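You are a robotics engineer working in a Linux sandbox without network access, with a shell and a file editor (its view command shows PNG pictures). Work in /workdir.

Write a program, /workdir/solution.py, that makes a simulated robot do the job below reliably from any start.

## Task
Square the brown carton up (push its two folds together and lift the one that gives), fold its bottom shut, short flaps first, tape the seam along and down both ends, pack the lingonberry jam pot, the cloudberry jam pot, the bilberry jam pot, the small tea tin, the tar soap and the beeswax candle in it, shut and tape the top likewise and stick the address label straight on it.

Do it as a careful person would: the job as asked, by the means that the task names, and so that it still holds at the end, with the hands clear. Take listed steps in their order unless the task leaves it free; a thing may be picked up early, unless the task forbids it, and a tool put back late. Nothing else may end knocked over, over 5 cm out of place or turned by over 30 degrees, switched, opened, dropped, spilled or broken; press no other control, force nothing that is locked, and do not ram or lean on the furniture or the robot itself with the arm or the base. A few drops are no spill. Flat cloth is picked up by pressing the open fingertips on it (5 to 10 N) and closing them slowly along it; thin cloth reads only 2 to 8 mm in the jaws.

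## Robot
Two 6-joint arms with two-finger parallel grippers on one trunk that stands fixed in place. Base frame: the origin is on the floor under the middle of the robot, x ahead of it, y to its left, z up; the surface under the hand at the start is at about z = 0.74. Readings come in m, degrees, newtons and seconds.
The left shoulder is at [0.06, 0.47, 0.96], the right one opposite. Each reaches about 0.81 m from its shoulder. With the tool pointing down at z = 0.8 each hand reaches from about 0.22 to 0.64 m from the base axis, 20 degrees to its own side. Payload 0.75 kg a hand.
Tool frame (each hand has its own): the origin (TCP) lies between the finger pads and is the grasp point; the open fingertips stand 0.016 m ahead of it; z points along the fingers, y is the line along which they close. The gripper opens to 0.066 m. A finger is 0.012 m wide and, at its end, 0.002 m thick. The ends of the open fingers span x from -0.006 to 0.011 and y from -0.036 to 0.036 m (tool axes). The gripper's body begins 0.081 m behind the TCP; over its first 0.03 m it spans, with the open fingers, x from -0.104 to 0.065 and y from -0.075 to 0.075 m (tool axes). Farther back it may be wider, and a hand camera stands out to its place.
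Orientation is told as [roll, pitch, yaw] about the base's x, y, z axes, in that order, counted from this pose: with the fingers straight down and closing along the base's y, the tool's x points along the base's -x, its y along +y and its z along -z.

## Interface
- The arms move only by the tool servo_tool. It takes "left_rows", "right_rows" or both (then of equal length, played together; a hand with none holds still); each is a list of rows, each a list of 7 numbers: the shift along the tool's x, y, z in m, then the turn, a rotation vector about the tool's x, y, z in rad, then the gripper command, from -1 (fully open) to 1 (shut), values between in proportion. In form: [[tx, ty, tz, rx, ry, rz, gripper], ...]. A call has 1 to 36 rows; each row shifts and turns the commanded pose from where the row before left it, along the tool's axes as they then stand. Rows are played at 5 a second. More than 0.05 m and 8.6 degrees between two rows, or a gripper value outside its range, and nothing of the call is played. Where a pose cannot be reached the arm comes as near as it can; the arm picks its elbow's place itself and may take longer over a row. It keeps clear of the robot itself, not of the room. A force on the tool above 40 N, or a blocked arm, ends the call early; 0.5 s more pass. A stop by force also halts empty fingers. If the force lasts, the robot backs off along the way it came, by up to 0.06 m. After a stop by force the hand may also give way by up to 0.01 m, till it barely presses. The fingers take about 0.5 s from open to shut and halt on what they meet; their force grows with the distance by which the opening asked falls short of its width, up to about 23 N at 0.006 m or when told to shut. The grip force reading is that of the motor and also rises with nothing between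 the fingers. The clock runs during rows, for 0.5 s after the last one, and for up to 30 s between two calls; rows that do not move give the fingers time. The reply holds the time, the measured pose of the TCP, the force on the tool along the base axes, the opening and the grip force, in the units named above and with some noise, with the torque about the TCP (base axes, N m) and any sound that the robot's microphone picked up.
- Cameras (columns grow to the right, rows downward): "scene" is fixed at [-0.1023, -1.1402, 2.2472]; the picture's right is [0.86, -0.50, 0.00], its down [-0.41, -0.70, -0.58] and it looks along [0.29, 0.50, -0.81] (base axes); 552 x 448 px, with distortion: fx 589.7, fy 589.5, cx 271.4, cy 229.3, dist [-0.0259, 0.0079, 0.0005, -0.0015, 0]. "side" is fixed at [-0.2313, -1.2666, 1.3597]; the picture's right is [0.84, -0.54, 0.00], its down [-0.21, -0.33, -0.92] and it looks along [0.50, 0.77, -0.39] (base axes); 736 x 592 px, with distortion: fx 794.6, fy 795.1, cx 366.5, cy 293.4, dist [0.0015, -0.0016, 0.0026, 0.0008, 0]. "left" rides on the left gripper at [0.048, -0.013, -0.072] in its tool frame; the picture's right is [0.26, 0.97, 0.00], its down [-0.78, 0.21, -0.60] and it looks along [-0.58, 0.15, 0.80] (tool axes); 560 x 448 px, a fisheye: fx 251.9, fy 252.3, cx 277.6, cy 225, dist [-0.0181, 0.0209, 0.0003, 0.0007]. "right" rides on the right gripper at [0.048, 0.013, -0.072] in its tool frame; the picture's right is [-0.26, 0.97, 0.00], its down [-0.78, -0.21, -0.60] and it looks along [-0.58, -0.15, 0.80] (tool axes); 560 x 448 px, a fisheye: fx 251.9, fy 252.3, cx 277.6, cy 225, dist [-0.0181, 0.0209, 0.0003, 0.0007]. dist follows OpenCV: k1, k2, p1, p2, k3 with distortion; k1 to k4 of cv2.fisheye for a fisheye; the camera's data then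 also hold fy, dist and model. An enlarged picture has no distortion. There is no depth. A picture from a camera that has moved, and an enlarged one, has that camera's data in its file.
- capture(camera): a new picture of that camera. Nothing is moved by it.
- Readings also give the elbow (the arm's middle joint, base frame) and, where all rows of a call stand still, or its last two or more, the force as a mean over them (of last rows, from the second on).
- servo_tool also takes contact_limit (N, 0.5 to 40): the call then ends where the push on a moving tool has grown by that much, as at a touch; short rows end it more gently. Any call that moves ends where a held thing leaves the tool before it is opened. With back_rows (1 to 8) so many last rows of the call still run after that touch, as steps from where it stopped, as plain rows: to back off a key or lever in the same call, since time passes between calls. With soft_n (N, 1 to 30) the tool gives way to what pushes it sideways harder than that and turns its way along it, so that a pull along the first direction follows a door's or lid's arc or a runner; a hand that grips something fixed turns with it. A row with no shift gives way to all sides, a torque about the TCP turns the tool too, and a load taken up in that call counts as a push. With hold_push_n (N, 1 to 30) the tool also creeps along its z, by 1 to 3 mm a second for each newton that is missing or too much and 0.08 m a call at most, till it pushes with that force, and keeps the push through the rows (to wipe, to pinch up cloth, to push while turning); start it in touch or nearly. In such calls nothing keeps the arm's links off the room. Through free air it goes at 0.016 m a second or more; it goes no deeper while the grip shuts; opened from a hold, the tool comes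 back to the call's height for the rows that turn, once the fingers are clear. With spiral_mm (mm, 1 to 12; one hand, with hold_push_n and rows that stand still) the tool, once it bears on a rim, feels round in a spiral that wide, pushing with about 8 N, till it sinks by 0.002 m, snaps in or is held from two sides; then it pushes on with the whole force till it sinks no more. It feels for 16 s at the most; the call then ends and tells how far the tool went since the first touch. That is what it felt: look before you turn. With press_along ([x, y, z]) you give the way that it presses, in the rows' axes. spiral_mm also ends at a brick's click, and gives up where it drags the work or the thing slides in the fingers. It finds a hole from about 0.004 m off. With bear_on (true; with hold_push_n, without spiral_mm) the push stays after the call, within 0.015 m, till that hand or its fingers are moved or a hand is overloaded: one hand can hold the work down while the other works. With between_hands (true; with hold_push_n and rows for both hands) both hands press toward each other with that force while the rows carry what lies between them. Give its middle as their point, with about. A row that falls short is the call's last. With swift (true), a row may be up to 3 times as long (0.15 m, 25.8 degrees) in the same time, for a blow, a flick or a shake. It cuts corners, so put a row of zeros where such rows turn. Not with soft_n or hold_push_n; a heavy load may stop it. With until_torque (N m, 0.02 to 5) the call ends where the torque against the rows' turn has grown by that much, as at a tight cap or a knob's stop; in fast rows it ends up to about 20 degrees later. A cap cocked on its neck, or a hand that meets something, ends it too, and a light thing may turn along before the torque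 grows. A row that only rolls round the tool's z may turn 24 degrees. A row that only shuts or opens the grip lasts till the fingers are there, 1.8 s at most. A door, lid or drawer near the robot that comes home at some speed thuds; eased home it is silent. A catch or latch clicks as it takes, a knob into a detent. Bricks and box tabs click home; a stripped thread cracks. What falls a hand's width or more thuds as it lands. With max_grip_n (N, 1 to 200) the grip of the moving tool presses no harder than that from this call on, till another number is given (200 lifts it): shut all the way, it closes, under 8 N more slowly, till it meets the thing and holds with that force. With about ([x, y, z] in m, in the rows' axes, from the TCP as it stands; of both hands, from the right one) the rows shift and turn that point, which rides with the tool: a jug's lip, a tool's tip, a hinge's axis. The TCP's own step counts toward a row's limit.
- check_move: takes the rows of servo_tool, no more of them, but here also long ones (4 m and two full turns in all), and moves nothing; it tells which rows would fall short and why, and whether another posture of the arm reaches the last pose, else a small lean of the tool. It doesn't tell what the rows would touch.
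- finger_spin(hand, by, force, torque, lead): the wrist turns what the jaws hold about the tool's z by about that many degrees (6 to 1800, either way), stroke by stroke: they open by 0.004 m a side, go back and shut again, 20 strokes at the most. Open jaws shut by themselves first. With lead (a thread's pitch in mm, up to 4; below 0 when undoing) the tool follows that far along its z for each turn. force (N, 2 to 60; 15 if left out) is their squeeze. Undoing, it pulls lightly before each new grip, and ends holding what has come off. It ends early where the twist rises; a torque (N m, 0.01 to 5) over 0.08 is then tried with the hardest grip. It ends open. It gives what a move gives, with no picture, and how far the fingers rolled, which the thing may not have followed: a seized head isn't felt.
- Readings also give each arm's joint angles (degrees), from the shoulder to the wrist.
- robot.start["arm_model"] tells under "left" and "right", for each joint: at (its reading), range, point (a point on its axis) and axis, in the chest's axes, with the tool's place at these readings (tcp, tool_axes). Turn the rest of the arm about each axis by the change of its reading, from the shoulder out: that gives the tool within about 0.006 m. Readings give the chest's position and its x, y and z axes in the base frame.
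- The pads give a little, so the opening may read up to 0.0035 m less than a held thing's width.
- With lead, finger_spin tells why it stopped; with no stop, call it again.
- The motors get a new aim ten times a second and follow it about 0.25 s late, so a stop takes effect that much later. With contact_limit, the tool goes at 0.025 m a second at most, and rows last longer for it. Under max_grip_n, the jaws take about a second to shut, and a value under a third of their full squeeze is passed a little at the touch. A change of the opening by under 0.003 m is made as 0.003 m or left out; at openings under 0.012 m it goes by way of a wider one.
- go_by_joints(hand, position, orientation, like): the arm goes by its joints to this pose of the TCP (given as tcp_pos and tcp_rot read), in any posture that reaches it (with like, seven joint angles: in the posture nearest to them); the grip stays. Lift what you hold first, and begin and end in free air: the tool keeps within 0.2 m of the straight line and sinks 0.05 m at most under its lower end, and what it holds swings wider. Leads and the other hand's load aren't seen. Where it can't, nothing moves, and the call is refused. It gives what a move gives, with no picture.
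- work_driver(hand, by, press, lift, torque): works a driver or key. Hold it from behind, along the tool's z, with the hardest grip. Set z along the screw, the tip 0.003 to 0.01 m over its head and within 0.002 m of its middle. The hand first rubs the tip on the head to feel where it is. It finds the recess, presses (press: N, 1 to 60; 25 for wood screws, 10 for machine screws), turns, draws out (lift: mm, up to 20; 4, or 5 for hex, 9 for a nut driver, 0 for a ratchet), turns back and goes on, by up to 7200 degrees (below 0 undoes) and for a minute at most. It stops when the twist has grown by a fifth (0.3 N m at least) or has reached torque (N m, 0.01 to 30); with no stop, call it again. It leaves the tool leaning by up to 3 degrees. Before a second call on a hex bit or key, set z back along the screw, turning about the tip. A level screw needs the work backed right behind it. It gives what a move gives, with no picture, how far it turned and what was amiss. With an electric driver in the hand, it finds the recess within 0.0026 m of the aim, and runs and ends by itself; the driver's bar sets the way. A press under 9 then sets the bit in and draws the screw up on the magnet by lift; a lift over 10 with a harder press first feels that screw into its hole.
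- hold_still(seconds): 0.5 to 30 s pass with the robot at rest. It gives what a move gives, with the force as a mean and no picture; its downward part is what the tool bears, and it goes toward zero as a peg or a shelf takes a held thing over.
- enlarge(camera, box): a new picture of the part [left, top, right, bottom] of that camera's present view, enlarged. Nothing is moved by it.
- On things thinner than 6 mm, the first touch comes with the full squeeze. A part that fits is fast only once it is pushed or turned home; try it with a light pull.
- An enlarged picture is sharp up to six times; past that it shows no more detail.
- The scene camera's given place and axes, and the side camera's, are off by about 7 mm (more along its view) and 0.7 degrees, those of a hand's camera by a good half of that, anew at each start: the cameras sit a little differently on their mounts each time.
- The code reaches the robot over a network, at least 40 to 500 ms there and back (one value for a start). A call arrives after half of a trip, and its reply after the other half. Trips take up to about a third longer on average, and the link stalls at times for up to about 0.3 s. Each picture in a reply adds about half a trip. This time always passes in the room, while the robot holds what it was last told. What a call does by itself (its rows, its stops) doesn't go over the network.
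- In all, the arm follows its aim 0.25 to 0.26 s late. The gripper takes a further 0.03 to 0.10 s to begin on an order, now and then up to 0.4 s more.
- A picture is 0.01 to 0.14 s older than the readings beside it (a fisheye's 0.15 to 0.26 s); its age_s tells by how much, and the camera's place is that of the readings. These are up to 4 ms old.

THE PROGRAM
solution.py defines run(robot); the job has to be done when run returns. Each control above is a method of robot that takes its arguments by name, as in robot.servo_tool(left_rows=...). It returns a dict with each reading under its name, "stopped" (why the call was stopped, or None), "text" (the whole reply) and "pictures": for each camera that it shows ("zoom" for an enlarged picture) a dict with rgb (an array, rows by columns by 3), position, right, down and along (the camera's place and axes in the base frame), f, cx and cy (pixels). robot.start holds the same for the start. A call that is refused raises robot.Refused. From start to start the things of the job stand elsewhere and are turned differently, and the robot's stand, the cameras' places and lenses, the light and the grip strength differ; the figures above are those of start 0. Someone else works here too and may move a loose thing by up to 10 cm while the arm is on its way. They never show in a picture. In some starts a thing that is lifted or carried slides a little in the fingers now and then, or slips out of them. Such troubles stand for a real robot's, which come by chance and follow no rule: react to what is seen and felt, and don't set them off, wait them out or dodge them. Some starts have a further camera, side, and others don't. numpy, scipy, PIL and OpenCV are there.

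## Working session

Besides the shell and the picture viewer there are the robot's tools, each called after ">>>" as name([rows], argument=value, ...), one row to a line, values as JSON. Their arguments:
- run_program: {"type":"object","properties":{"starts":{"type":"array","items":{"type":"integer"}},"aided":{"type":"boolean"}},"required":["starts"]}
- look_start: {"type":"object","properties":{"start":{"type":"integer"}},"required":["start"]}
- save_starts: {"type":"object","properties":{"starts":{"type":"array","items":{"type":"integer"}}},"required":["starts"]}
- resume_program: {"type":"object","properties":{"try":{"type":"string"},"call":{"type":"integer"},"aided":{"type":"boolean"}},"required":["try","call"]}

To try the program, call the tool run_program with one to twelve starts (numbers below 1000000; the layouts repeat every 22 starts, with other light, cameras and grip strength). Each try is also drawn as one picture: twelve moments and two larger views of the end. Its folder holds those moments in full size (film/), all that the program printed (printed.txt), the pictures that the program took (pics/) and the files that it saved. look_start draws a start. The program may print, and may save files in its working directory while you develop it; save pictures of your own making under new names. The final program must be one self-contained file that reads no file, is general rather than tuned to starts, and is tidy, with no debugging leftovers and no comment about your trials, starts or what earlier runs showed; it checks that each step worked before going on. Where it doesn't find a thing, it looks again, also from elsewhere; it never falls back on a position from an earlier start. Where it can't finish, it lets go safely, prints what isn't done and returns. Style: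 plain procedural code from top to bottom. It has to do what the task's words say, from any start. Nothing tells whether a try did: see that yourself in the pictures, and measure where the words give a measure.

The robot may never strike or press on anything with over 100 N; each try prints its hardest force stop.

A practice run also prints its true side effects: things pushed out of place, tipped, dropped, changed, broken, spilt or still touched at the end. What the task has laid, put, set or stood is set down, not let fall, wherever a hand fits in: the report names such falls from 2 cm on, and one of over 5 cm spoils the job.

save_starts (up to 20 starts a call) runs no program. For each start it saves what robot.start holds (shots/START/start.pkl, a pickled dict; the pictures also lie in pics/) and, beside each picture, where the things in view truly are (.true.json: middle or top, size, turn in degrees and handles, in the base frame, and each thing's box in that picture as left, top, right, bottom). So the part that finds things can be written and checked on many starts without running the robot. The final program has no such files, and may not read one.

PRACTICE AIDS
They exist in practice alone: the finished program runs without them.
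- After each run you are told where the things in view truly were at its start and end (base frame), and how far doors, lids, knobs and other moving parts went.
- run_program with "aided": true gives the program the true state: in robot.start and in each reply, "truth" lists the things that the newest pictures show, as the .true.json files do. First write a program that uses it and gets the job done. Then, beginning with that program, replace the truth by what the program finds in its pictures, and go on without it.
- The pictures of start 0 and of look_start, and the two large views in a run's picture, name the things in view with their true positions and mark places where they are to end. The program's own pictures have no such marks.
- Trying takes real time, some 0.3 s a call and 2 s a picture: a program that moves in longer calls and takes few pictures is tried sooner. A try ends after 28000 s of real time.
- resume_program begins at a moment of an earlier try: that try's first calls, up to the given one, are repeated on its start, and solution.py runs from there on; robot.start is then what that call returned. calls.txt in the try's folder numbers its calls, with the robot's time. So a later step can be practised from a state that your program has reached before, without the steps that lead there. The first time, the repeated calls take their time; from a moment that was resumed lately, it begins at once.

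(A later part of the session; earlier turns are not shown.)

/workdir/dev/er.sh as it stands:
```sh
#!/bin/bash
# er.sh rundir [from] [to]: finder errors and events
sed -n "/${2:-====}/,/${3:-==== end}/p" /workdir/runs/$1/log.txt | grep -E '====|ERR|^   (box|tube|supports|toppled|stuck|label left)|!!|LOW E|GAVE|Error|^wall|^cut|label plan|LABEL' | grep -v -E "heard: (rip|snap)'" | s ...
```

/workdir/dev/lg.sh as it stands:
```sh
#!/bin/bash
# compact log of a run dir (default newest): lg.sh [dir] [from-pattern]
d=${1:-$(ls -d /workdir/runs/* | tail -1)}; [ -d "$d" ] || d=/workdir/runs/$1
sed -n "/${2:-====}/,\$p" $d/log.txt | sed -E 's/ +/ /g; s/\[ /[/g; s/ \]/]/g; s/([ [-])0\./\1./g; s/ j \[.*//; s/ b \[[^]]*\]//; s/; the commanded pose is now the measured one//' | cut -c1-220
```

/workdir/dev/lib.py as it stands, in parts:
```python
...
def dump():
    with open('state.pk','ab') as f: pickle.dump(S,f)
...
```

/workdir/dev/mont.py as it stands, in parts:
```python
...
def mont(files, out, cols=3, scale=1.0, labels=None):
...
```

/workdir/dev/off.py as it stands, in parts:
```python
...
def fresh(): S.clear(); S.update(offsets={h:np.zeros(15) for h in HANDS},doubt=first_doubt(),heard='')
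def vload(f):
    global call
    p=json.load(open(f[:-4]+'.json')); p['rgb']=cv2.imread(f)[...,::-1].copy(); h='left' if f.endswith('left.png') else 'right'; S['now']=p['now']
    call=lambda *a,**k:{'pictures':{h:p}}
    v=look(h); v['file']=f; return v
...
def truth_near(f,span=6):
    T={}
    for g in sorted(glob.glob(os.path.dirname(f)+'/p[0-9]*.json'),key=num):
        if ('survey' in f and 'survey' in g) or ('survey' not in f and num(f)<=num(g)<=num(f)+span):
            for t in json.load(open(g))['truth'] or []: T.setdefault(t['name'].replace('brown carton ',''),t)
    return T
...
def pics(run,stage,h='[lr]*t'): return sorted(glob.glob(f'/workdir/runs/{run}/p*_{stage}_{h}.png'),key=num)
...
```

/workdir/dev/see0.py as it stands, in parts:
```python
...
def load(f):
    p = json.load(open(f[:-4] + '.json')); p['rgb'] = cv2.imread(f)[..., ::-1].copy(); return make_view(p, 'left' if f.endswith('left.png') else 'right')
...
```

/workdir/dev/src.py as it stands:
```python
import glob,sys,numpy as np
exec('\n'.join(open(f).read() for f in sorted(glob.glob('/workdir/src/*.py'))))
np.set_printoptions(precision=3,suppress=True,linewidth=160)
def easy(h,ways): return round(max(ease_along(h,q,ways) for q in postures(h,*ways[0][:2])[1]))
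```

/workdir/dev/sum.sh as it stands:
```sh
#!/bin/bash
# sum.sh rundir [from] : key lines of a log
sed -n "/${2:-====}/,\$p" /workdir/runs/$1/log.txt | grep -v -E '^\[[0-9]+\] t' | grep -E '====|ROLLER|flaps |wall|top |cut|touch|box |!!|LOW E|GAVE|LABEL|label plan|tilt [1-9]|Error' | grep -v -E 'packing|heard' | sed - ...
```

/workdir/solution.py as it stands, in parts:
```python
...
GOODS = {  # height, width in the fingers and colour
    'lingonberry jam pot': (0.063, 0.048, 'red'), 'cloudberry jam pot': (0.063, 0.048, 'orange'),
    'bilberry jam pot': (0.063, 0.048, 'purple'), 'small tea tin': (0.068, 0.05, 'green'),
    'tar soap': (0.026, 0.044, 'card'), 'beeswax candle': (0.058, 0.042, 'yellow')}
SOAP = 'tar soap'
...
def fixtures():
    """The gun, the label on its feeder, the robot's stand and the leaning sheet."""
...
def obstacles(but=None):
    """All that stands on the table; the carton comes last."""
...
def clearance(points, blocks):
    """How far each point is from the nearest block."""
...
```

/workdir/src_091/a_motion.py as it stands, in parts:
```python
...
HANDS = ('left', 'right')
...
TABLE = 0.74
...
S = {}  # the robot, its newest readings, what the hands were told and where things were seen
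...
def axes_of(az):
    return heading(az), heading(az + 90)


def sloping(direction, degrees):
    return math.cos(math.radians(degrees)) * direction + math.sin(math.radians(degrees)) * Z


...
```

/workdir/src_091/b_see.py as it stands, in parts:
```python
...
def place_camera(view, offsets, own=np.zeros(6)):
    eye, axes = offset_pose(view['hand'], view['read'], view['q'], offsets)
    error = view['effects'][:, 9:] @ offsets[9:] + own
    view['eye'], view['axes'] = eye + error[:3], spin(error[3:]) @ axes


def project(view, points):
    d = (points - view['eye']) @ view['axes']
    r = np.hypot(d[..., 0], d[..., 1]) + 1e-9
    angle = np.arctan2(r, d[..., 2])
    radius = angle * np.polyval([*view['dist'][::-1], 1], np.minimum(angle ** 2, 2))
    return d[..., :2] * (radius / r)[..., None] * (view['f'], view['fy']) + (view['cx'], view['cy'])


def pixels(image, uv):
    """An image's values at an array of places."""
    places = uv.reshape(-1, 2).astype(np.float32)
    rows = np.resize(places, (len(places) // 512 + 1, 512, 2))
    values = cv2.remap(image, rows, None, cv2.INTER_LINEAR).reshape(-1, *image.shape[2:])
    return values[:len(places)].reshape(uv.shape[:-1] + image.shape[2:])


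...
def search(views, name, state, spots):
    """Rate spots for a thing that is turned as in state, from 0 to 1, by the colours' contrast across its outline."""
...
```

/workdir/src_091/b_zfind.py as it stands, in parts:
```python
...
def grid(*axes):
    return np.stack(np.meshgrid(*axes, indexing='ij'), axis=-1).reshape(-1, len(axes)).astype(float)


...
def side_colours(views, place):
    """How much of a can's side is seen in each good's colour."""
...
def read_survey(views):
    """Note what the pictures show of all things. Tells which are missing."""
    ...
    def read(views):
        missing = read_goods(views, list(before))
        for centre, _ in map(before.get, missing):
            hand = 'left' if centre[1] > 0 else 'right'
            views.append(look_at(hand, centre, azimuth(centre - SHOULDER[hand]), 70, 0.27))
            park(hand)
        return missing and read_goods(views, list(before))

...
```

View /tmp/m.png

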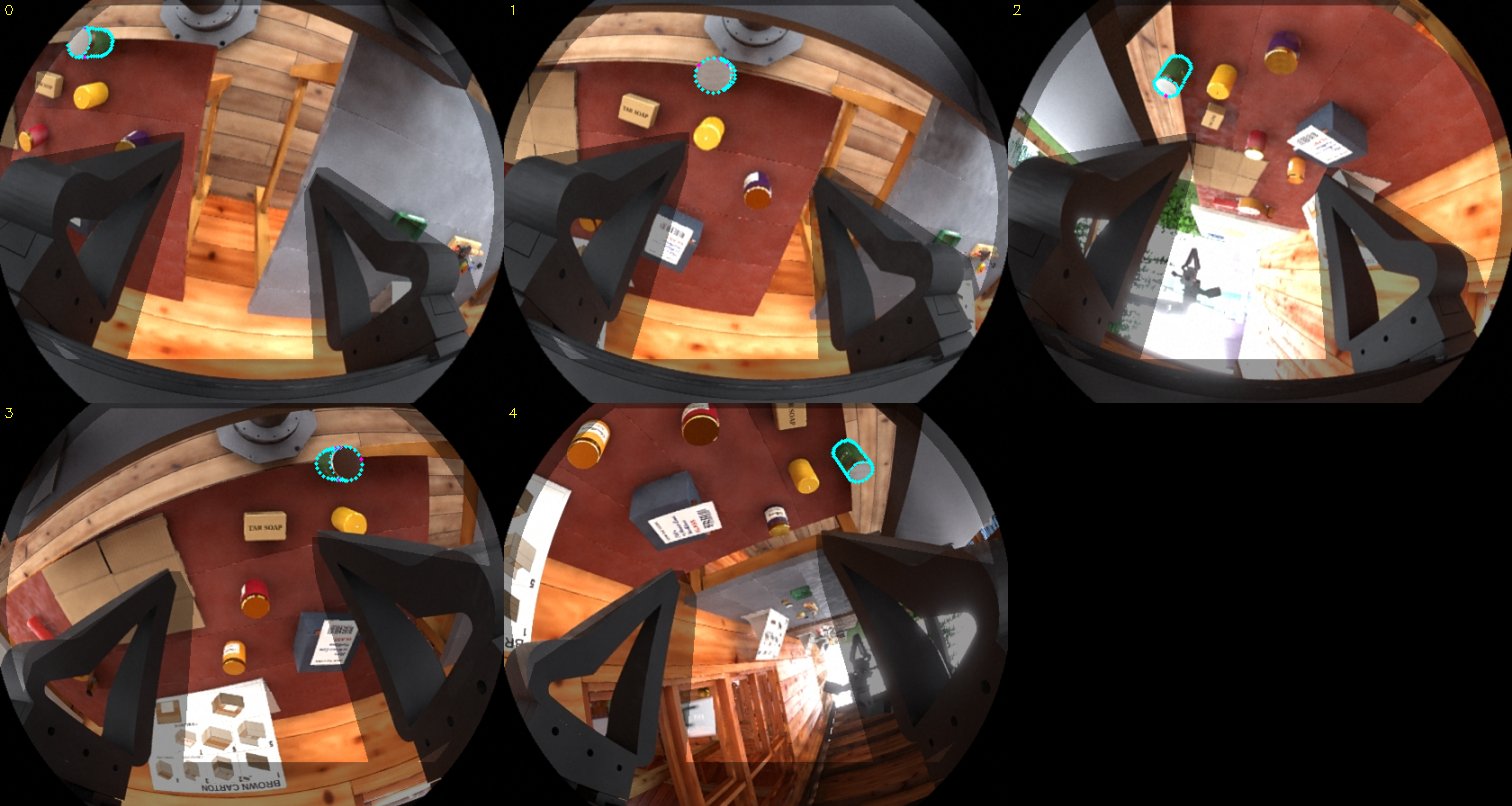

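```bash
cd /workdir; ls -d runs/*/ | while read d; do n=$(ls $d/p*_survey_*t.png 2>/dev/null | wc -l); [ $n -ge 13 ] && echo -n "$(basename $d) "; done; echo; cat > /tmp/s6.py <<'E'
exec(open('/workdir/dev/off.py').read())
log=lambda *a:None
import pickle
for run in sys.argv[1:]:
    fresh(); fs=pics(run,'survey')[:13]; V=[vload(f) for f in fs]; T=truth_near(fs[0]); read_survey(V)
    pickle.dump({k:v for k,v in S.items() if k!='now'},open(f'/workdir/dev/SV_{run}.pk','wb'))
E
cat > /tmp/runs1 <<'E'
092_start0 092_start2 092_start7 092_start15 092_start18 092_start20 092_start5 092_start3 089_start5 089_start9 089_start11 089_start14
E
(python3 /tmp/s6.py 092_start0 092_start2 092_start7 092_start15 092_start18 092_start20 & python3 /tmp/s6.py 092_start5 092_start3 089_start5 089_start9 089_start11 089_start14; wait) 2>&1 | tail -3
```

```text
086_start1 086_start11 086_start20 087_start1 087_start11 087_start5 088_start11 088_start14 088_start5 088_start9 089_start11 089_start14 089_start5 089_start9 092_start0 092_start15 092_start18 092_start2 092_start20 092_start3 092_start5 092_start7 
```

```bash
cd /workdir; cat > /tmp/s7.py <<'E'
exec(open('/workdir/dev/off.py').read())
log=lambda *a:None
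for run in open('/tmp/runs1').read().split():
    fresh(); fs=pics(run,'survey')[:13]; V=[vload(f) for f in fs]; T=truth_near(fs[0]); S.update(pickle.load(open(f'dev/SV_{run}.pk','rb'))); S['goods']={}
    spots=np.r_[S['table'], S['table'][S['table'][:, 0] < S['table'][:, 0].min() + 0.012] - 0.015 * X]; spots=spots[clearance(spots,obstacles())>0.012]; places=spots*(1,1,0)
    P=np.array([[*T[n]['centre'][:2],0] for n in GOODS]); d=np.linalg.norm(places[:,None]-P,axis=2); out=run[4:].ljust(8)
    th=[v['thing'] for v in V]
    for var in (0,1,2):
        for v,t in zip(V,th): v['thing']=t if var==0 else t*(1-v['card']) if var==1 else t*(1-np.maximum(v['card'],0.5*v['brown']))
        r=search(V,'cloudberry jam pot',np.median(places,axis=0),places)
        out+=' | '+' '.join('%2.0f'%(100*r[d[:,k]<0.008].max()) for k in (0,1,2,3,5))+' f%2.0f'%(100*r[d.min(axis=1)>0.045].max())
    print(out,'|',' '.join('%2.0f'%(100*side_colours(V,P[k])[n]) for k,n in enumerate(GOODS) if n!=SOAP),flush=True)
E
python3 /tmp/s7.py
```

```text
start0   | 79 77 79 89 84 f28 | 78 75 81 88 82 f28 | 68 52 67 76 51 f25 | 81 59 79 88 36
start2   | 59 88 92 86 88 f43 | 62 84 88 84 86 f48 | 48 67 78 83 72 f46 | 43 49 50 84 63Traceback (most recent call last):
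  File "/tmp/s7.py", line 11, in <module>
    out+=' | '+' '.join('%2.0f'%(100*r[d[:,k]<0.008].max()) for k in (0,1,2,3,5))+' f%2.0f'%(100*r[d.min(axis=1)>0.045].max())
               ~~~~~~~~^^^^^^^^^^^^^^^^^^^^^^^^^^^^^^^^^^^^^^^^^^^^^^^^^^^^^^^^^^
  File "/tmp/s7.py", line 11, in <genexpr>
    out+=' | '+' '.join('%2.0f'%(100*r[d[:,k]<0.008].max()) for k in (0,1,2,3,5))+' f%2.0f'%(100*r[d.min(axis=1)>0.045].max())
                                     ~~~~~~~~~~~~~~~~~~~^^
    return umr_maximum(a, axis, None, out, keepdims, initial, where)
ValueError: zero-size array to reduction operation maximum which has no identity
```

```bash
cd /workdir; cat > /tmp/s8.py <<'E'
exec(open('/workdir/dev/off.py').read())
ims=[]
for run in open('/tmp/runs1').read().split():
    S.update(pickle.load(open(f'dev/SV_{run}.pk','rb'))); T=truth_near(pics(run,'survey')[0])
    im=np.full((200,400,3),255,np.uint8); px=lambda p:(int(120-p[1]*250),int(200-(p[0]-0.15)*250))
    g=grid(np.arange(.15,.95,.003),np.arange(-1.1,.47,.003),[0.745])
    for p in S['table']: cv2.circle(im,px(p),1,(200,200,200),-1)
    for blocks,col in ((fixtures(),(120,120,120)),(obstacles()[-1:],(60,140,200))):
        for p in g[clearance(g,blocks)<0]: im[px(p)[1]%200,px(p)[0]%400]=col
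    for n in GOODS: cv2.circle(im,px(T[n]['centre']),6,(0,0,255),1)
    cv2.putText(im,run[4:],(5,25),0,0.5,(0,0,0)); ims.append(im); print(run,S['table'].min(axis=0)[:2].round(3),S['table'].max(axis=0)[:2].round(3),S['sheet'][0][:2].round(3),S['gun'][0][:2].round(2))
mont(ims,'/tmp/m.png',4,1)
E
python3 /tmp/s8.py
```

```text
092_start0 [ 0.29  -1.065] [0.94 0.17] [ 0.722 -0.396] [ 0.5  -0.74]
092_start2 [ 0.245 -0.195] [0.895 0.27 ] [ 0.619 -0.345] [ 0.42 -0.6 ]
092_start7 [ 0.29  -1.065] [0.89  0.165] [ 0.734 -0.45 ] [ 0.5  -0.76]
092_start15 [ 0.295 -1.09 ] [0.935 0.165] [ 0.731 -0.503] [ 0.52 -0.83]
092_start18 [ 0.34  -0.815] [0.965 0.42 ] [ 0.754 -0.226] [ 0.52 -0.53]
092_start20 [ 0.24 -0.92] [0.89  0.315] [ 0.678 -0.33 ] [ 0.47 -0.63]
092_start5 [ 0.245 -1.015] [0.89 0.22] [ 0.679 -0.462] [ 0.42 -0.77]
092_start3 [ 0.29  -0.975] [0.945 0.26 ] [ 0.704 -0.381] [ 0.47 -0.68]
089_start5 [ 0.245 -1.015] [0.89  0.215] [ 0.678 -0.462] [ 0.42 -0.77]
089_start9 [ 0.29  -0.865] [0.95 0.37] [ 0.728 -0.324] [ 0.51 -0.58]
089_start11 [ 0.29 -0.82] [0.945 0.42 ] [ 0.749 -0.158] [ 0.51 -0.51]
089_start14 [ 0.295 -0.87 ] [0.94  0.365] [ 0.742 -0.256] [ 0.51 -0.58]
```

View /tmp/m.png

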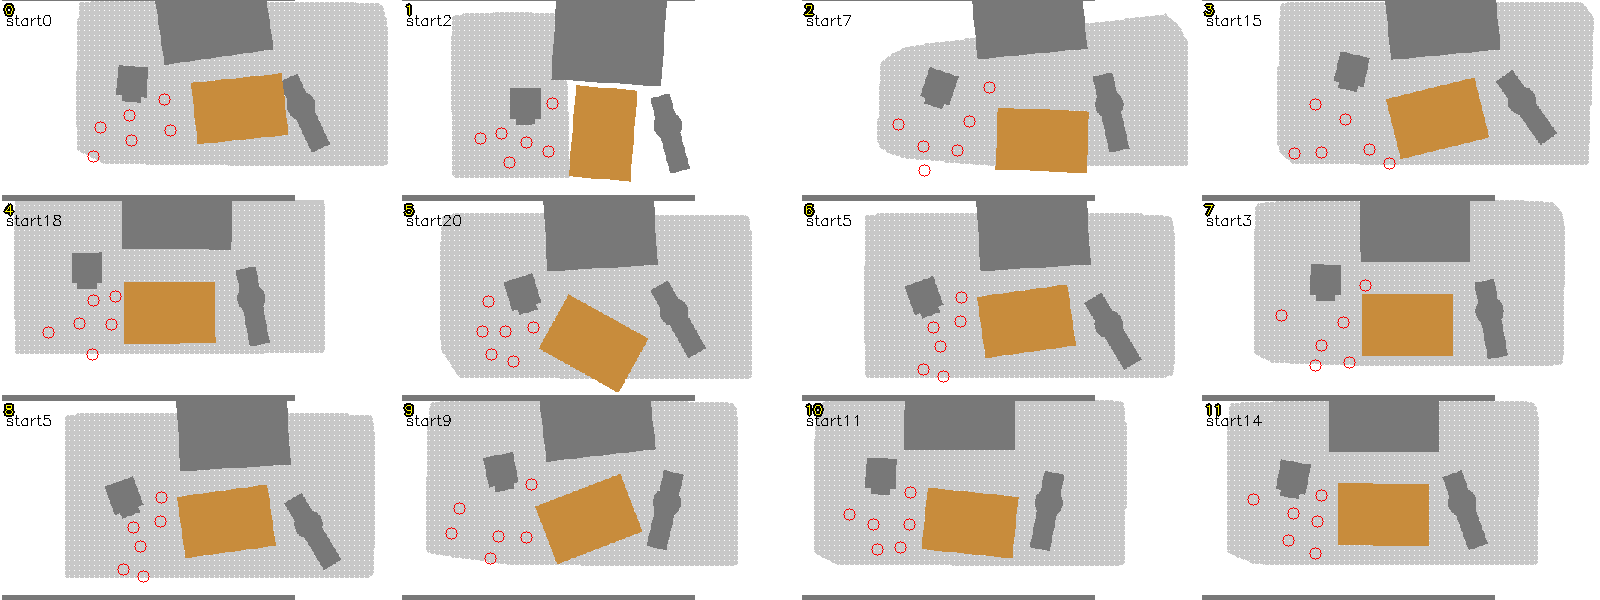

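```bash
cd /workdir; cat > /tmp/s9.py <<'E'
exec(open('/workdir/dev/off.py').read())
np.set_printoptions(precision=2,suppress=True)
for run in open('/tmp/runs1').read().split():
    fresh(); fs=pics(run,'survey')[:13]; V=[vload(f) for f in fs]; T=truth_near(fs[0]); S.update(pickle.load(open(f'dev/SV_{run}.pk','rb')))
    O,az=S['carton']; e,f=axes_of(az); card=O+0.009*Z+grid(np.arange(-.08,.24,.01),np.arange(-.1,.1,.01))@np.array([e,f])
    c,a=S['sheet']; e,f=axes_of(a); white=c+0.003*Z+grid(np.arange(-.19,.19,.01),np.arange(.02,.28,.01))@np.array([f,sloping(e,60)])
    tab=grid(np.arange(.33,.62,.01),np.arange(-.8,.15,.01),[TABLE]); tab=tab[clearance(tab,obstacles())>0.03]
    out=run[4:].ljust(8)
    for h in HANDS:
        for name,P in (('t',tab),('c',card),('w',white)):
            vals=[]
            for v in V:
                if v['hand']==h:
                    place_camera(v,S['offsets'][h]); uv=project(v,P); vals.append(pixels(v['tint'],uv)[pixels(v['free'],uv)>.9])
            vals=np.concatenate(vals); m=np.median(vals,axis=0)
            out+=' %s %3.0f %3.0f %3.0f'%(name,*(100*m))+(' (%2.0f-%2.0f)'%tuple(100*np.percentile(vals[:,0],[10,90])) if name=='t' else '')
        out+=' ||'
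    print(out,flush=True)
E
python3 /tmp/s9.py
```

```text
start0   t  58  10 406 (44-64) c  23  28 462 w   4   4 501 || t  61  11 455 (56-68) c  25  29 510 w   6   4 547 ||
start2   t  46   6 461 (14-56) c  19  26 486 w  -1   0 551 || t  50   6 461 (43-56) c  19  27 481 w  -0   1 543 ||
start7   t  68  16 448 (58-75) c  23  28 509 w   0   1 557 || t  73  17 428 (67-78) c  26  30 486 w   1   1 555 ||
start15  t  55  11 472 (40-63) c  20  29 520 w   1   2 556 || t  52   8 461 (47-58) c  17  27 505 w  -0   1 546 ||
start18  t  40   1 479 (27-51) c  12  22 505 w  -2   0 555 || t  52   6 477 (48-57) c  21  26 502 w   0   0 555 ||
start20  t  53   7 465 (28-61) c  25  28 486 w   4   1 540 || t  55   8 462 (50-60) c  24  29 484 w   2   2 545 ||
start5   t  51   8 450 (36-57) c  19  28 491 w   0   3 543 || t  57  10 453 (48-62) c  23  30 492 w   4   4 541 ||
start3   t  53   8 451 (39-60) c  21  27 493 w   0   0 551 || t  54   7 462 (49-59) c  21  27 500 w   0   1 554 ||
start5   t  51   8 446 (36-57) c  19  28 484 w   0   3 538 || t  57  10 453 (48-63) c  23  30 495 w   4   4 543 ||
start9   t  55  10 455 (39-66) c  21  29 497 w   2   4 548 || t  54   9 470 (50-60) c  21  29 500 w   1   3 539 ||
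start11  t  50   6 485 (33-67) c  22  27 506 w   2   1 549 || t  55   7 463 (51-60) c  22  27 486 w   2   1 539 ||
start14  t  50   6 477 (27-73) c  20  26 507 w   1   0 554 || t  54   6 458 (49-59) c  19  25 491 w  -0  -0 537 ||
```

```bash
cd /workdir; dev/er.sh 092_start15 | cut -c1-1500 | tail -n +2; cat dev/tp.sh; dev/tp.sh 092_start15 | cut -c1-1800
```

```text
== clear_work_area 29 t31| good ling -2,-0| good ling -1,-2| good tar +0,-3,-.8| good tar +2,-2,-.4| good bees -1,-1| good bees -2,-1| good bilb +0,-2| good bilb +1,-1| good clou +1,-0| good clou +1,-0| good smal +0,-1| good smal -1,+0
== square_up 108 t198| carton -1,+0,+0.0 wall 2/2.0 at [.459 -.398] -76| carton +1,+1,+0.5 wall 2/2.0 at [.444 -.174] -102| carton +1,-0,+0.7 wall 2/2.0 at [.401 -.17] -101| carton +2,+1,-.5 wall 2/2.0 at [.401 -.132] -84| carton -0,-2,+0.3 wall 2/2.0 at [.426 -.198] -94| carton -0,-1,-.0 wall 2/2.0 at [.391 -.209] -92| carton +1,+0,+0.8 wall 2/2.0 at [.39 -.182] -91|s.96| tube -2,+7,-.7 wall 5/None at [.397 -.154] -93 cpu 2| carton +1,+0,-.5 wall 5/2.0 at [.4 -.161] -93| carton +1,-0,+0.2 wall 5/2.0 at [.405 -.184] -94| carton +1,+0,+0.4 wall 5/2.0 at [.398 -.174] -93|s.95| tube +0,+6,+0.5 wall 5/None at [.386 -.11] -99 cpu 2| carton +2,+0,+0.5 wall 5/2.0 at [.388 -.116] -98| carton +1,-0,+0.2 wall 5/2.0 at [.385 -.173] -96| carton +1,+0,-.2 wall 5/2.0 at [.388 -.154] -79| carton +0,-0,+0.5 wall 5/2.0 at [.39 -.185] -87|[349] !! ['stopped in row 4 (right hand): the arm was blocked|s.95| tube -2,+6,+0.6 wall 4/None at [.38 -.124] -94 cpu 2| carton +2,-0,+0.6 wall 4/2.0 at [.384 -.13] -94| carton +1,-1,+0.3 wall 4/2.0 at [.383 -.175] -96| carton +1,-0,-.2 wall 4/2.0 at [.403 -.165] -85|s.97| tube -3,+6,+0.0 wall 13/None at [.406 -.139] -86 cpu 2|s.95| tube -3,+0,-.3 wall 90/None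 at [.408 -.121] -86 cpu 2
== stand_up 448 t698|s.91| box -1,-1,-.1 f0/0 n5/0 l1/1 r4/-0 at [.373 -.111] -5 cpu 3
== shut_flaps 463 t730|s.91| box -2,-0,-.1 f55/54 n6/0 l-1/1 r4/-0 at [.377 -.113] -5 cpu 2|s.93| box +2,+1,+0.0 f56/53 n59/55 l-0/1 r4/-0 at [.375 -.111] -4 cpu 3|s.92| box +2,-4,+0.2 f93/88 n58/80 l30/30 r2/-2 at [.375 -.12] -4 cpu 2|s.93| box +2,-1,-.1 f92/88 n64/70 l14/14 r1/-2 at [.372 -.13] -6 cpu 3|s.93| box +3,-2,-.2 f90/86 n64/69 l13/12 r2/-1 at [.375 -.122] -6 cpu 3|s.92| box +0,-3,+0.8 f94/88 n78/83 l42/39 r1/-2 at [.371 -.13] -6 cpu 3|s.91| box +1,-3,+0.3 f95/88 n76/84 l47/45 r2/-2 at [.369 -.147] -11 cpu 3|s.84| box +2,-4,+0.3 f81/90 n82/90 l90/90 r88/90 at [.37 -.147] -11
== tape_seam 546 t898| LOW EASE (travel) -0 right take_gun:1676| still_there gun ?| LOW EASE -0 right take_gun:1680| LOW EASE -14 right take_gun:1685|[553] !! ['right hand out of reach, approached as far as the arm can: row 6 (row 6: the arm is stretched; short by .015 m and .0 degrees)']| LOW EASE -5 right swing_gun:1703|[554] !! ['stopped in row 3 (right hand): the force on the tool passed its limit at 40 N (the readings are from after the stop)| LOW EASE -110 right tape_seam:1854|[555] !! ['right hand out of reach, approached as far as the arm can: row 12 (row 12: joint 6 at its end (1 is at the shoulder); short by .03 m and 6.0 degrees)']| LOW EASE -112 right settle_gun:1735|[556] !! ['right hand out of reach, approached as far as the arm can: row 1 (row 1: joint 6 at its end (1 is at the shoulder); short by .017 m and 3.0 degrees)']| LOW EASE -108 right settle_gun:1735|[557] !! ['right hand out of reach, approached as far as the arm can: row 1 (row 1: joint 6 at its end (1 is at the shoulder); short by .009 m and 2.0 degrees)']| LOW EASE -108 right settle_gun:1735|[558] !!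 ['right hand out of reach, approached as far as the arm can: row 1 (row 1: joint 6 at its end (1 is at the shoulder); short by .009 m and 2.0 degrees)']| LOW EASE -108 right press_on_wall:1754|[560] !! ['right hand out of reach, approached as far as the arm can: row 1 (row 1: joint 6 at its end (1 is at the shoulder); short by .005 m and 1.0 degrees)']| LOW EASE -74 right press_on_wall:1770|[563] !! ['
== end 606 t960|
#!/bin/bash
# tp.sh run : taping digest
/workdir/dev/sum.sh $1 'tape_seam' | grep -E '^==+ (tape|lab)' | sed -E 's/ROLLER true //g; s/\.([] ,])/\1/g; s/ top at \[([-0-9]+) [^]]*\] ([0-9])\|/\1:\2 /g; s/lean /L/g; s/tilt /T/g; s/yaw /Y/g; s/LABEL //g; s/ True//g; s/ read / r/g' | cut -c1-1100
==== tape_seam 546 t898| LOW EASE (travel) -0 right take_gun:1676| LOW EASE -0 right take_gun:1680| LOW EASE -14 right take_gun:1685|[553] !! ['right hand out of reach, approached as far as the arm can: row 6 (row 6: the arm is stretched; short by .015 m and .0 d| LOW EASE -5 right swing_gun:1703|[554] !! ['stopped in row 3 (right hand): the force on the tool passed its limit at 40 N (the readings are from after the stop)| LOW EASE -110 right tape_seam:1854|[555] !! ['right hand out of reach, approached as far as the arm can: row 12 (row 12: joint 6 at its end (1 is at the shoulder); s| LOW EASE -112 right settle_gun:1735|[556] !! ['right hand out of reach, approached as far as the arm can: row 1 (row 1: joint 6 at its end (1 is at the shoulder); sho| LOW EASE -108 right settle_gun:1735|[557] !! ['right hand out of reach, approached as far as the arm can: row 1 (row 1: joint 6 at its end (1 is at the shoulder); sho| LOW EASE -108 right settle_gun:1735|[558] !! ['right hand out of reach, approached as far as the arm can: row 1 (row 1: joint 6 at its end (1 is at the shoulder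); sho| [2
```

```bash
cd /workdir; sed -n '/==== *tape_seam/,$p' runs/092_start15/log.txt | head -22 | sed -E 's/ +/ /g' | cut -c1-210; cat dev/guns.json | tr -d ' \n' | cut -c1-900; echo; dev/lg.sh 092_start15 'square_up' | grep -E "pop_open|tube|!!" | head -60 | cut -c1-120 | awk '{$2=""; print}' | head -64
```

```text
==== tape_seam 546 t898 05:05:44
 LOW EASE (travel) -0 right take_gun:1676
[547] t902 T take_gun:1676 r p [ 0.482 -0.871 0.912] e [-4 0 -9] [1 1 0] b [0 0 0] F [-13 12 -2] gap 66 j [-44 53 32 1 93 106]
 gun [ 0.52 -0.826 35.48 ] 0.78
 ERR still_there gun ? cpu 0
 LOW EASE -0 right take_gun:1680
[549] t904 take_gun:1680 r p [ 0.484 -0.87 0.806] e [-2 1 -5] [ 0 0 -1] b [0 0 0] F [ 1 -2 4] gap 66 j [-44 56 47 1 74 104]
[550] t906 take_gun:1682 r p [ 0.485 -0.869 0.758] e [-2 2 -3] [1 1 0] b [ 2 -1 4] F [-9 9 3] gap 66 j [-44 61 47 2 70 103]
[551] t908 take_gun:1683 r p [ 0.486 -0.871 0.758] e [-1 1 -3] [0 0 1] b [ 2 -1 4] F [ 6 -6 5] gap 23 j [-44 61 47 2 70 103]
[552] t911 take_gun:1684 r p [ 0.481 -0.865 0.83 ] e [ -5 6 -31] [2 2 1] b [ 2 -1 4] F [ 2 -4 -8] gap 22 j [-44 56 43 2 82 104]
 LOW EASE -14 right take_gun:1685
[553] !! ['right hand out of reach, approached as far as the arm can: row 6 (row 6: the arm is stretched; short by 0.015 m and 0.0 degrees)']
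[553] t912 take_gun:1685 r p [ 0.486 -0.872 0.938] e [0 0 0] [0 0 0] b [0 0 0] F [ 1 -1 -3] gap 22 j [-44 61 13 1 105 106]
 LOW EASE -5 right swing_gun:1703
[554] !! ['stopped in row 3 (right hand): the force on the tool passed its limit at 40 N (the readings are from after the stop); the commanded pose is now the me']
[554] t914 swing_gun:1703 r p [ 0.475 -0.856 0.885] e [0 0 0] [0 0 0] b [0 0 0] F [-6 5 -3] gap 22 j [-44 59 26 2 101 101]
 LOW EASE -110 right tape_seam:1854
[555] !! ['right hand out of reach, approached as far as the arm can: row 12 (row 12: joint 6 at its end (1 is at the shoulder); short by 0.03 m and 6.0 degrees)']
[555] t916 tape_seam:1854 r p [ 0.473 -0.568 1.015] e [0 0 0] [0 0 0] b [0 0 0] F [14 -7 -2] gap 22 j [-25 24 72 25 103 175]
 LOW EASE -112 right settle_gun:1735
[556] !! ['right hand out of reach, approached as far as the arm can: row 1 (row 1: joint 6 at its end (1 is at the shoulder); short by 0.017 m and 3.0 degrees)']
[556] t917 settle_gun:1735 r p [ 0.472 -0.567 1.015] e [0 0 0] [0 0 0] b [0 0 0] F [15 -7 -3] gap 22 j [-25 23 72 25 103 175]
{"0":[0.498,-0.739,25.0],"1":[0.474,-0.686,10.0],"2":[0.414,-0.603,14.0],"3":[0.468,-0.692,14.554],"4":[0.501,-0.599,14.721],"5":[0.424,-0.775,30.0],"6":[0.526,-0.513,13.6],"7":[0.502,-0.768,12.0],"8":[0.534,-0.723,34.0],"9":[0.517,-0.577,-4.208],"10":[0.485,-0.663,10.339],"11":[0.505,-0.51,-11.0],"12":[0.541,-0.554,34.0],"13":[0.474,-0.786,10.0],"14":[0.527,-0.573,23.481],"15":[0.533,-0.82,34.529],"16":[0.59,-0.626,6.619],"17":[0.488,-0.629,-1.5],"18":[0.533,-0.521,12.651],"19":[0.482,-0.697,14.599],"20":[0.492,-0.66,6.54],"21":[0.517,-0.695,-2.96]}

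[195]  T pop_open:1343 l p [.387 -.046 .843] e [-5 5 -10] [1 1 -1] F [-7 9 2] gap 0
[201]  pop_open:1344 l p [.39 -.05 .755] e [-3 1 4] [0 1 0] F [-12 16 14] gap 0
[203]  T pop_open:1345 r p [.383 -.462 .854] e [-1 1 -1] [0 0 0] F [2 -1 4] gap 16
[210]  pop_open:1347 r p [.383 -.463 .765] e [-1 0 0] [0 0 0] F [-1 0 4] gap 16
[211]  pop_open:1356 r p [.387 -.422 .764] e [3 -21 -1] [0 0 -2] F [-1 -12 1] gap 16
[212]  pop_open:1359 r p [.385 -.39 .821] e [-5 -2 -8] [0 2 0] F [0 1 -6] gap 16
[213]  pop_open:1362 r p [.385 -.359 .847] e [-6 -3 -9] [0 2 0] F [1 1 -6] gap 16
[214]  pop_open:1365 r p [.389 -.445 .806] e [0 0 0] [0 0 0] F [1 1 4] gap 16
[215]  pop_open:1366 l p [.391 -.01 .824] e [-2 1 -17] [1 1 0] F [9 -9 -7] gap 0
tube  -.154 -92.661 4.516] .96
ERR  -2,+7,-.7 wall 5/None at [.397 -.154] -93 cpu 2
[253]  T pop_open:1343 l p [.4 -.038 .843] e [-4 5 -10] [2 1 0] F [-8 8 3] gap 0
[259]  pop_open:1344 l p [.404 -.043 .755] e [-1 0 5] [0 0 0] F [-11 14 12] gap 0
[261]  T pop_open:1345 r p [.385 -.454 .855] e [-1 0 0] [0 0 0] F [1 0 4] gap 16
[268]  pop_open:1347 r p [.384 -.454 .76] e [-2 0 0] [0 0 0] F [0 0 4] gap 16
[269]  pop_open:1356 r p [.386 -.412 .758] e [-2 -18 -2] [0 1 -2] F [-7 -11 4] gap 16
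[270]  pop_open:1359 r p [.394 -.405 .814] e [-1 -26 -11] [-1 1 -2] F [-2 -14 -5] gap 16
[271]  pop_open:1359 r p [.398 -.403 .818] e [1 -37 -10] [-1 1 -3] F [-2 -20 -4] gap 16
[272]  pop_open:1359 r p [.404 -.4 .821] e [6 -44 -5] [-1 1 -4] F [-6 -24 5] gap 16
[273]  pop_open:1359 r p [.408 -.397 .821] e [8 -50 -3] [-2 0 -4] F [-8 -27 6] gap 16
[274]  pop_open:1365 r p [.399 -.427 .801] e [1 0 0] [0 0 0] F [2 1 3] gap 16
[275]  pop_open:1366 l p [.402 -.001 .826] e [-4 1 -14] [1 1 0] F [9 -10 -6] gap 0
tube  -.11 -98.53 5.124] .95
ERR  +0,+6,+0.5 wall 5/None at [.386 -.11] -99 cpu 2
[329]  T pop_open:1343 l p [.377 -.049 .843] e [-5 5 -10] [1 1 -1] F [-8 8 2] gap 0
[335]  pop_open:1344 l p [.381 -.054 .755] e [-1 0 2] [0 0 0] F [-7 11 12] gap 0
[337]  T pop_open:1345 r p [.406 -.465 .854] e [-1 0 -1] [0 1 0] F [1 0 3] gap 16
[344]  pop_open:1347 r p [.405 -.466 .763] e [-2 -1 -2] [0 0 0] F [0 -1 4] gap 16
[345]  pop_open:1356 r p [.404 -.428 .758] e [0 -23 -6] [-1 0 -2] F [6 -12 -2] gap 16
[346]  pop_open:1359 r p [.405 -.42 .818] e [-2 -27 -11] [-1 1 -3] F [2 -14 -3] gap 16
[347]  pop_open:1359 r p [.407 -.419 .824] e [0 -37 -9] [-1 1 -3] F [0 -18 -3] gap 16
[348]  pop_open:1359 r p [.408 -.418 .823] e [2 -45 -8] [-2 0 -4] F [2 -23 1] gap 16
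[349]  ['stopped in row 4 (right hand): the arm was blocked']
[349]  pop_open:1359 r p [.411 -.418 .824] e [0 0 0] [0 0 0] F [3 0 1] gap 16
[350]  pop_open:1365 r p [.411 -.447 .807] e [-1 2 1] [0 0 0] F [-6 1 3] gap 16
[351]  pop_open:1366 l p [.391 -.008 .837] e [12 6 -7] [0 1 1] F [9 -9 -7] gap 0
tube  -.124 -94.355 3.575] .95
ERR  -2,+6,+0.6 wall 4/None at [.38 -.124] -94 cpu 2
[391]  T pop_open:1343 l p [.387 -.03 .844] e [-5 5 -9] [1 1 0] F [-7 8 2] gap 0
[397]  pop_open:1344 l p [.391 -.032 .755] e [-1 2 2] [0 0 0] F [-10 13 14] gap 0
[399]  T pop_open:1345 r p [.426 -.444 .854] e [-1 0 -2] [0 0 0] F [1 1 4] gap 16
[406]  pop_open:1347 r p [.424 -.446 .76] e [-2 -1 0] [0 1 0] F [-2 -1 4] gap 16
[407]  pop_open:1356 r p [.426 -.407 .759] e [5 -25 -1] [0 0 -2] F [5 -11 0] gap 16
[408]  pop_open:1359 r p [.424 -.401 .815] e [1 -28 -9] [-1 1 -3] F [1 -12 -4] gap 16
[409]  pop_open:1359 r p [.425 -.391 .821] e [2 -30 -7] [-1 1 -3] F [0 -13 -2] gap 16
[410]  pop_open:1362 r p [.429 -.374 .847] e [8 -34 -4] [-1 1 -3] F [-1 -16 3] gap 16
[411]  pop_open:1365 r p [.43 -.426 .801] e [0 2 0] [0 0 0] F [-2 1 4] gap 16
[412]  pop_open:1366 l p [.387 .007 .826] e [-1 2 -17] [1 1 0] F [7 -9 -5] gap 0
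tube  -.139 -85.953 12.894] .97
ERR  -3,+6,+0.0 wall 13/None at [.406 -.139] -86 cpu 2
tube  -.121 -86.262 90.385] .95
ERR  -3,+0,-.3 wall 90/None at [.408 -.121] -86 cpu 2
[449]  T lift_tube:1441 r p [.251 -.134 .98] e [-1 -4 -6] [-1 1 0] F [0 -6 2] gap 66
[450]  lift_tube:1442 r p [.252 -.13 .907] e [0 -1 1] [-1 0 0] F [0 2 3] gap 66
[451]  lift_tube:1444 r p [.355 -.127 .895] e [-1 -4 -5] [-1 0 0] F [-2 -3 3] gap 66
[452]  lift_tube:1445 r p [.357 -.126 .901] e [1 -3 -11] [-1 0 0] F [1 5 -6] gap 4
[454]  lift_tube:1446 r p [.365 -.193 .95] e [-1 -2 -5] [0 1 0] F [1 1 2] gap 3
[455]  lift_tube:1449 r p [.365 -.184 .919] e [0 7 8] [1 -1 0] F [-1 3 21] gap 3
[456]  lift_tube:1450 r p [.364 -.186 .912] e [-1 5 1] [1 0 0] F [0 0 12] gap 40
[553]  ['right hand out of reach, approached as far as the arm can: row 6 (row 6: the arm is stretched; short by .015
```

```bash
cd /workdir; for r in runs/08[6-9]* runs/092*; do echo -n "${r#runs/}: "; sed -n '/==== *square_up/,/==== *stand_up/p' $r/log.txt | grep -E "^   tube" | awk '{print}' | sed -E 's/.* (-?[0-9.]+) *\] .*/\1/' | xargs printf "%.0f " ; echo; done | tr '\n' '|'
```

```text
086_start1: 0 |086_start11: 0 |086_start20: 0 |087_start1: 12 90 |087_start11: 11 89 |087_start5: 12 92 |088_start11: 12 60 60 60 |088_start14: 12 91 |088_start5: 0 |088_start9: 13 90 |089_start11: 4 5 5 12 89 |089_start14: 12 91 |089_start5: 0 |089_start9: 13 90 |092_start0: 13 91 |092_start15: 5 5 4 13 90 |092_start18: 0 |092_start2: 0 |092_start20: 11 90 |092_start3: 14 90 |092_start5: 2 2 14 91 |092_start7: 0 |
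```

```bash
cd /workdir; cat > dev/pop.py <<'E'
import re,sys,glob,numpy as np
for d in sorted(sum([glob.glob('/workdir/runs/'+a+'*') for a in sys.argv[1:]],[])):
    L=open(d+'/log.txt').read().split('\n'); cur=None
    def P(l):
        m=re.search(r' ([lr]) p \[([^]]*)\] e \[([^]]*)\].* F \[([^]]*)\]',l); return m and (m[1],*[np.array(m[k].split(),float) for k in (2,3,4)])
    for l in L:
        p=P(l)
        if p and 'T pop_open' in l and p[0]=='l': cur={'l':[],'r':[],'rf':[],'lf':[]}
        elif cur is not None and p and 'T ' not in l:
            if 'feel' in l: cur[p[0]+'f'].append(p)
            elif 'pop_open' in l: cur[p[0]].append(p)
        elif cur is not None and l.startswith('   tube'):
            w=float(l.split('[')[1].split(']')[0].split()[3]); r=cur['r']; zt=cur['rf'][-1][1][2]
            print(d.split('/')[-1][:3],d.split('start')[-1].rjust(2),'OK ' if w>7 else '-- ','touch %.0f/%.0f'%(zt*1000-756,cur['lf'][-1][1][2]*1000-753),'before %2.0f contact %2.0f'%(1000*(r[0][1][2]-zt),1000*(r[1][1][2]-zt)),'lag',' '.join('%3.0f'%x[2][1] for x in r[1:-1]),'| dx %.0f'%(1000*(r[1][1][0]-cur['l'][0][1][0])),'F',[int(x[3][1]) for x in r[1:-1]]); cur=None
E
python3 dev/pop.py 087 088 089 092
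```

```text
087  1 OK  touch 1/1 before  6 contact  4 lag -24 -27 -29 -34 | dx 29 F [-12, -12, -12, -15]
087 11 OK  touch -2/0 before  7 contact  5 lag -25 -24 -27 -33 | dx -2 F [-14, -10, -12, -16]
087  5 OK  touch 2/1 before  7 contact  5 lag -23 -17 -31 | dx 11 F [-17, -11, -23]
088 11 OK  touch -1/0 before  6 contact  4 lag -22 -27 -30 -34 | dx -5 F [-12, -12, -13, -16]
088 14 OK  touch 0/2 before  6 contact  4 lag -17 -25 -27 -29 | dx -17 F [-10, -12, -13, -15]
088  9 OK  touch -1/-1 before  8 contact  6 lag -26 -27 -28 -34 | dx 13 F [-12, -12, -12, -16]
089 11 --  touch -1/0 before  9 contact  7 lag -23  -3  -3 | dx 23 F [-11, -1, 0]
089 11 --  touch -1/-1 before  3 contact  1 lag -27 -27 -36 -44 -51 | dx 7 F [-15, -12, -16, -21, -25]
089 11 --  touch -1/0 before 11 contact  9 lag  -3 | dx 42 F [-2]
089 11 OK  touch -1/0 before  2 contact  0 lag -27 -29 -39 -39 -38 | dx 44 F [-13, -12, -16, -17, -17]
089 14 OK  touch 0/2 before  6 contact  4 lag -18 -25 -24 -29 | dx -20 F [-11, -12, -13, -16]
089  9 OK  touch -1/-1 before  8 contact  4 lag -26 -28 -30 -34 | dx 37 F [-10, -10, -11, -14]
092  0 OK  touch 2/-4 before  7 contact  3 lag -23 -25 -27 -32 | dx 17 F [-11, -13, -14, -16]
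092 15 --  touch 0/2 before  9 contact  8 lag -21  -2  -3 | dx -3 F [-12, 1, 1]
092 15 --  touch 0/2 before  4 contact  2 lag -18 -26 -37 -44 -50 | dx -18 F [-11, -14, -20, -24, -27]
092 15 --  touch 0/2 before  7 contact  2 lag -23 -27 -37 -45   0 | dx 23 F [-12, -14, -18, -23, 0]
092 15 OK  touch 0/2 before  4 contact  3 lag -25 -28 -30 -34 | dx 35 F [-11, -12, -13, -16]
092 20 OK  touch 3/-1 before  8 contact  7 lag -21 -18 -32 | dx 8 F [-17, -13, -24]
092  3 OK  touch -1/-3 before  6 contact  5 lag -31 -23 -35 | dx 38 F [-15, -10, -15]
092  5 --  touch 3/1 before  8 contact  6 lag -16  -3  -3 | dx -9 F [-14, 0, -1]
092  5 OK  touch 3/1 before  6 contact  3 lag -17 -18 -32 | dx 2 F [-13, -12, -22]
```

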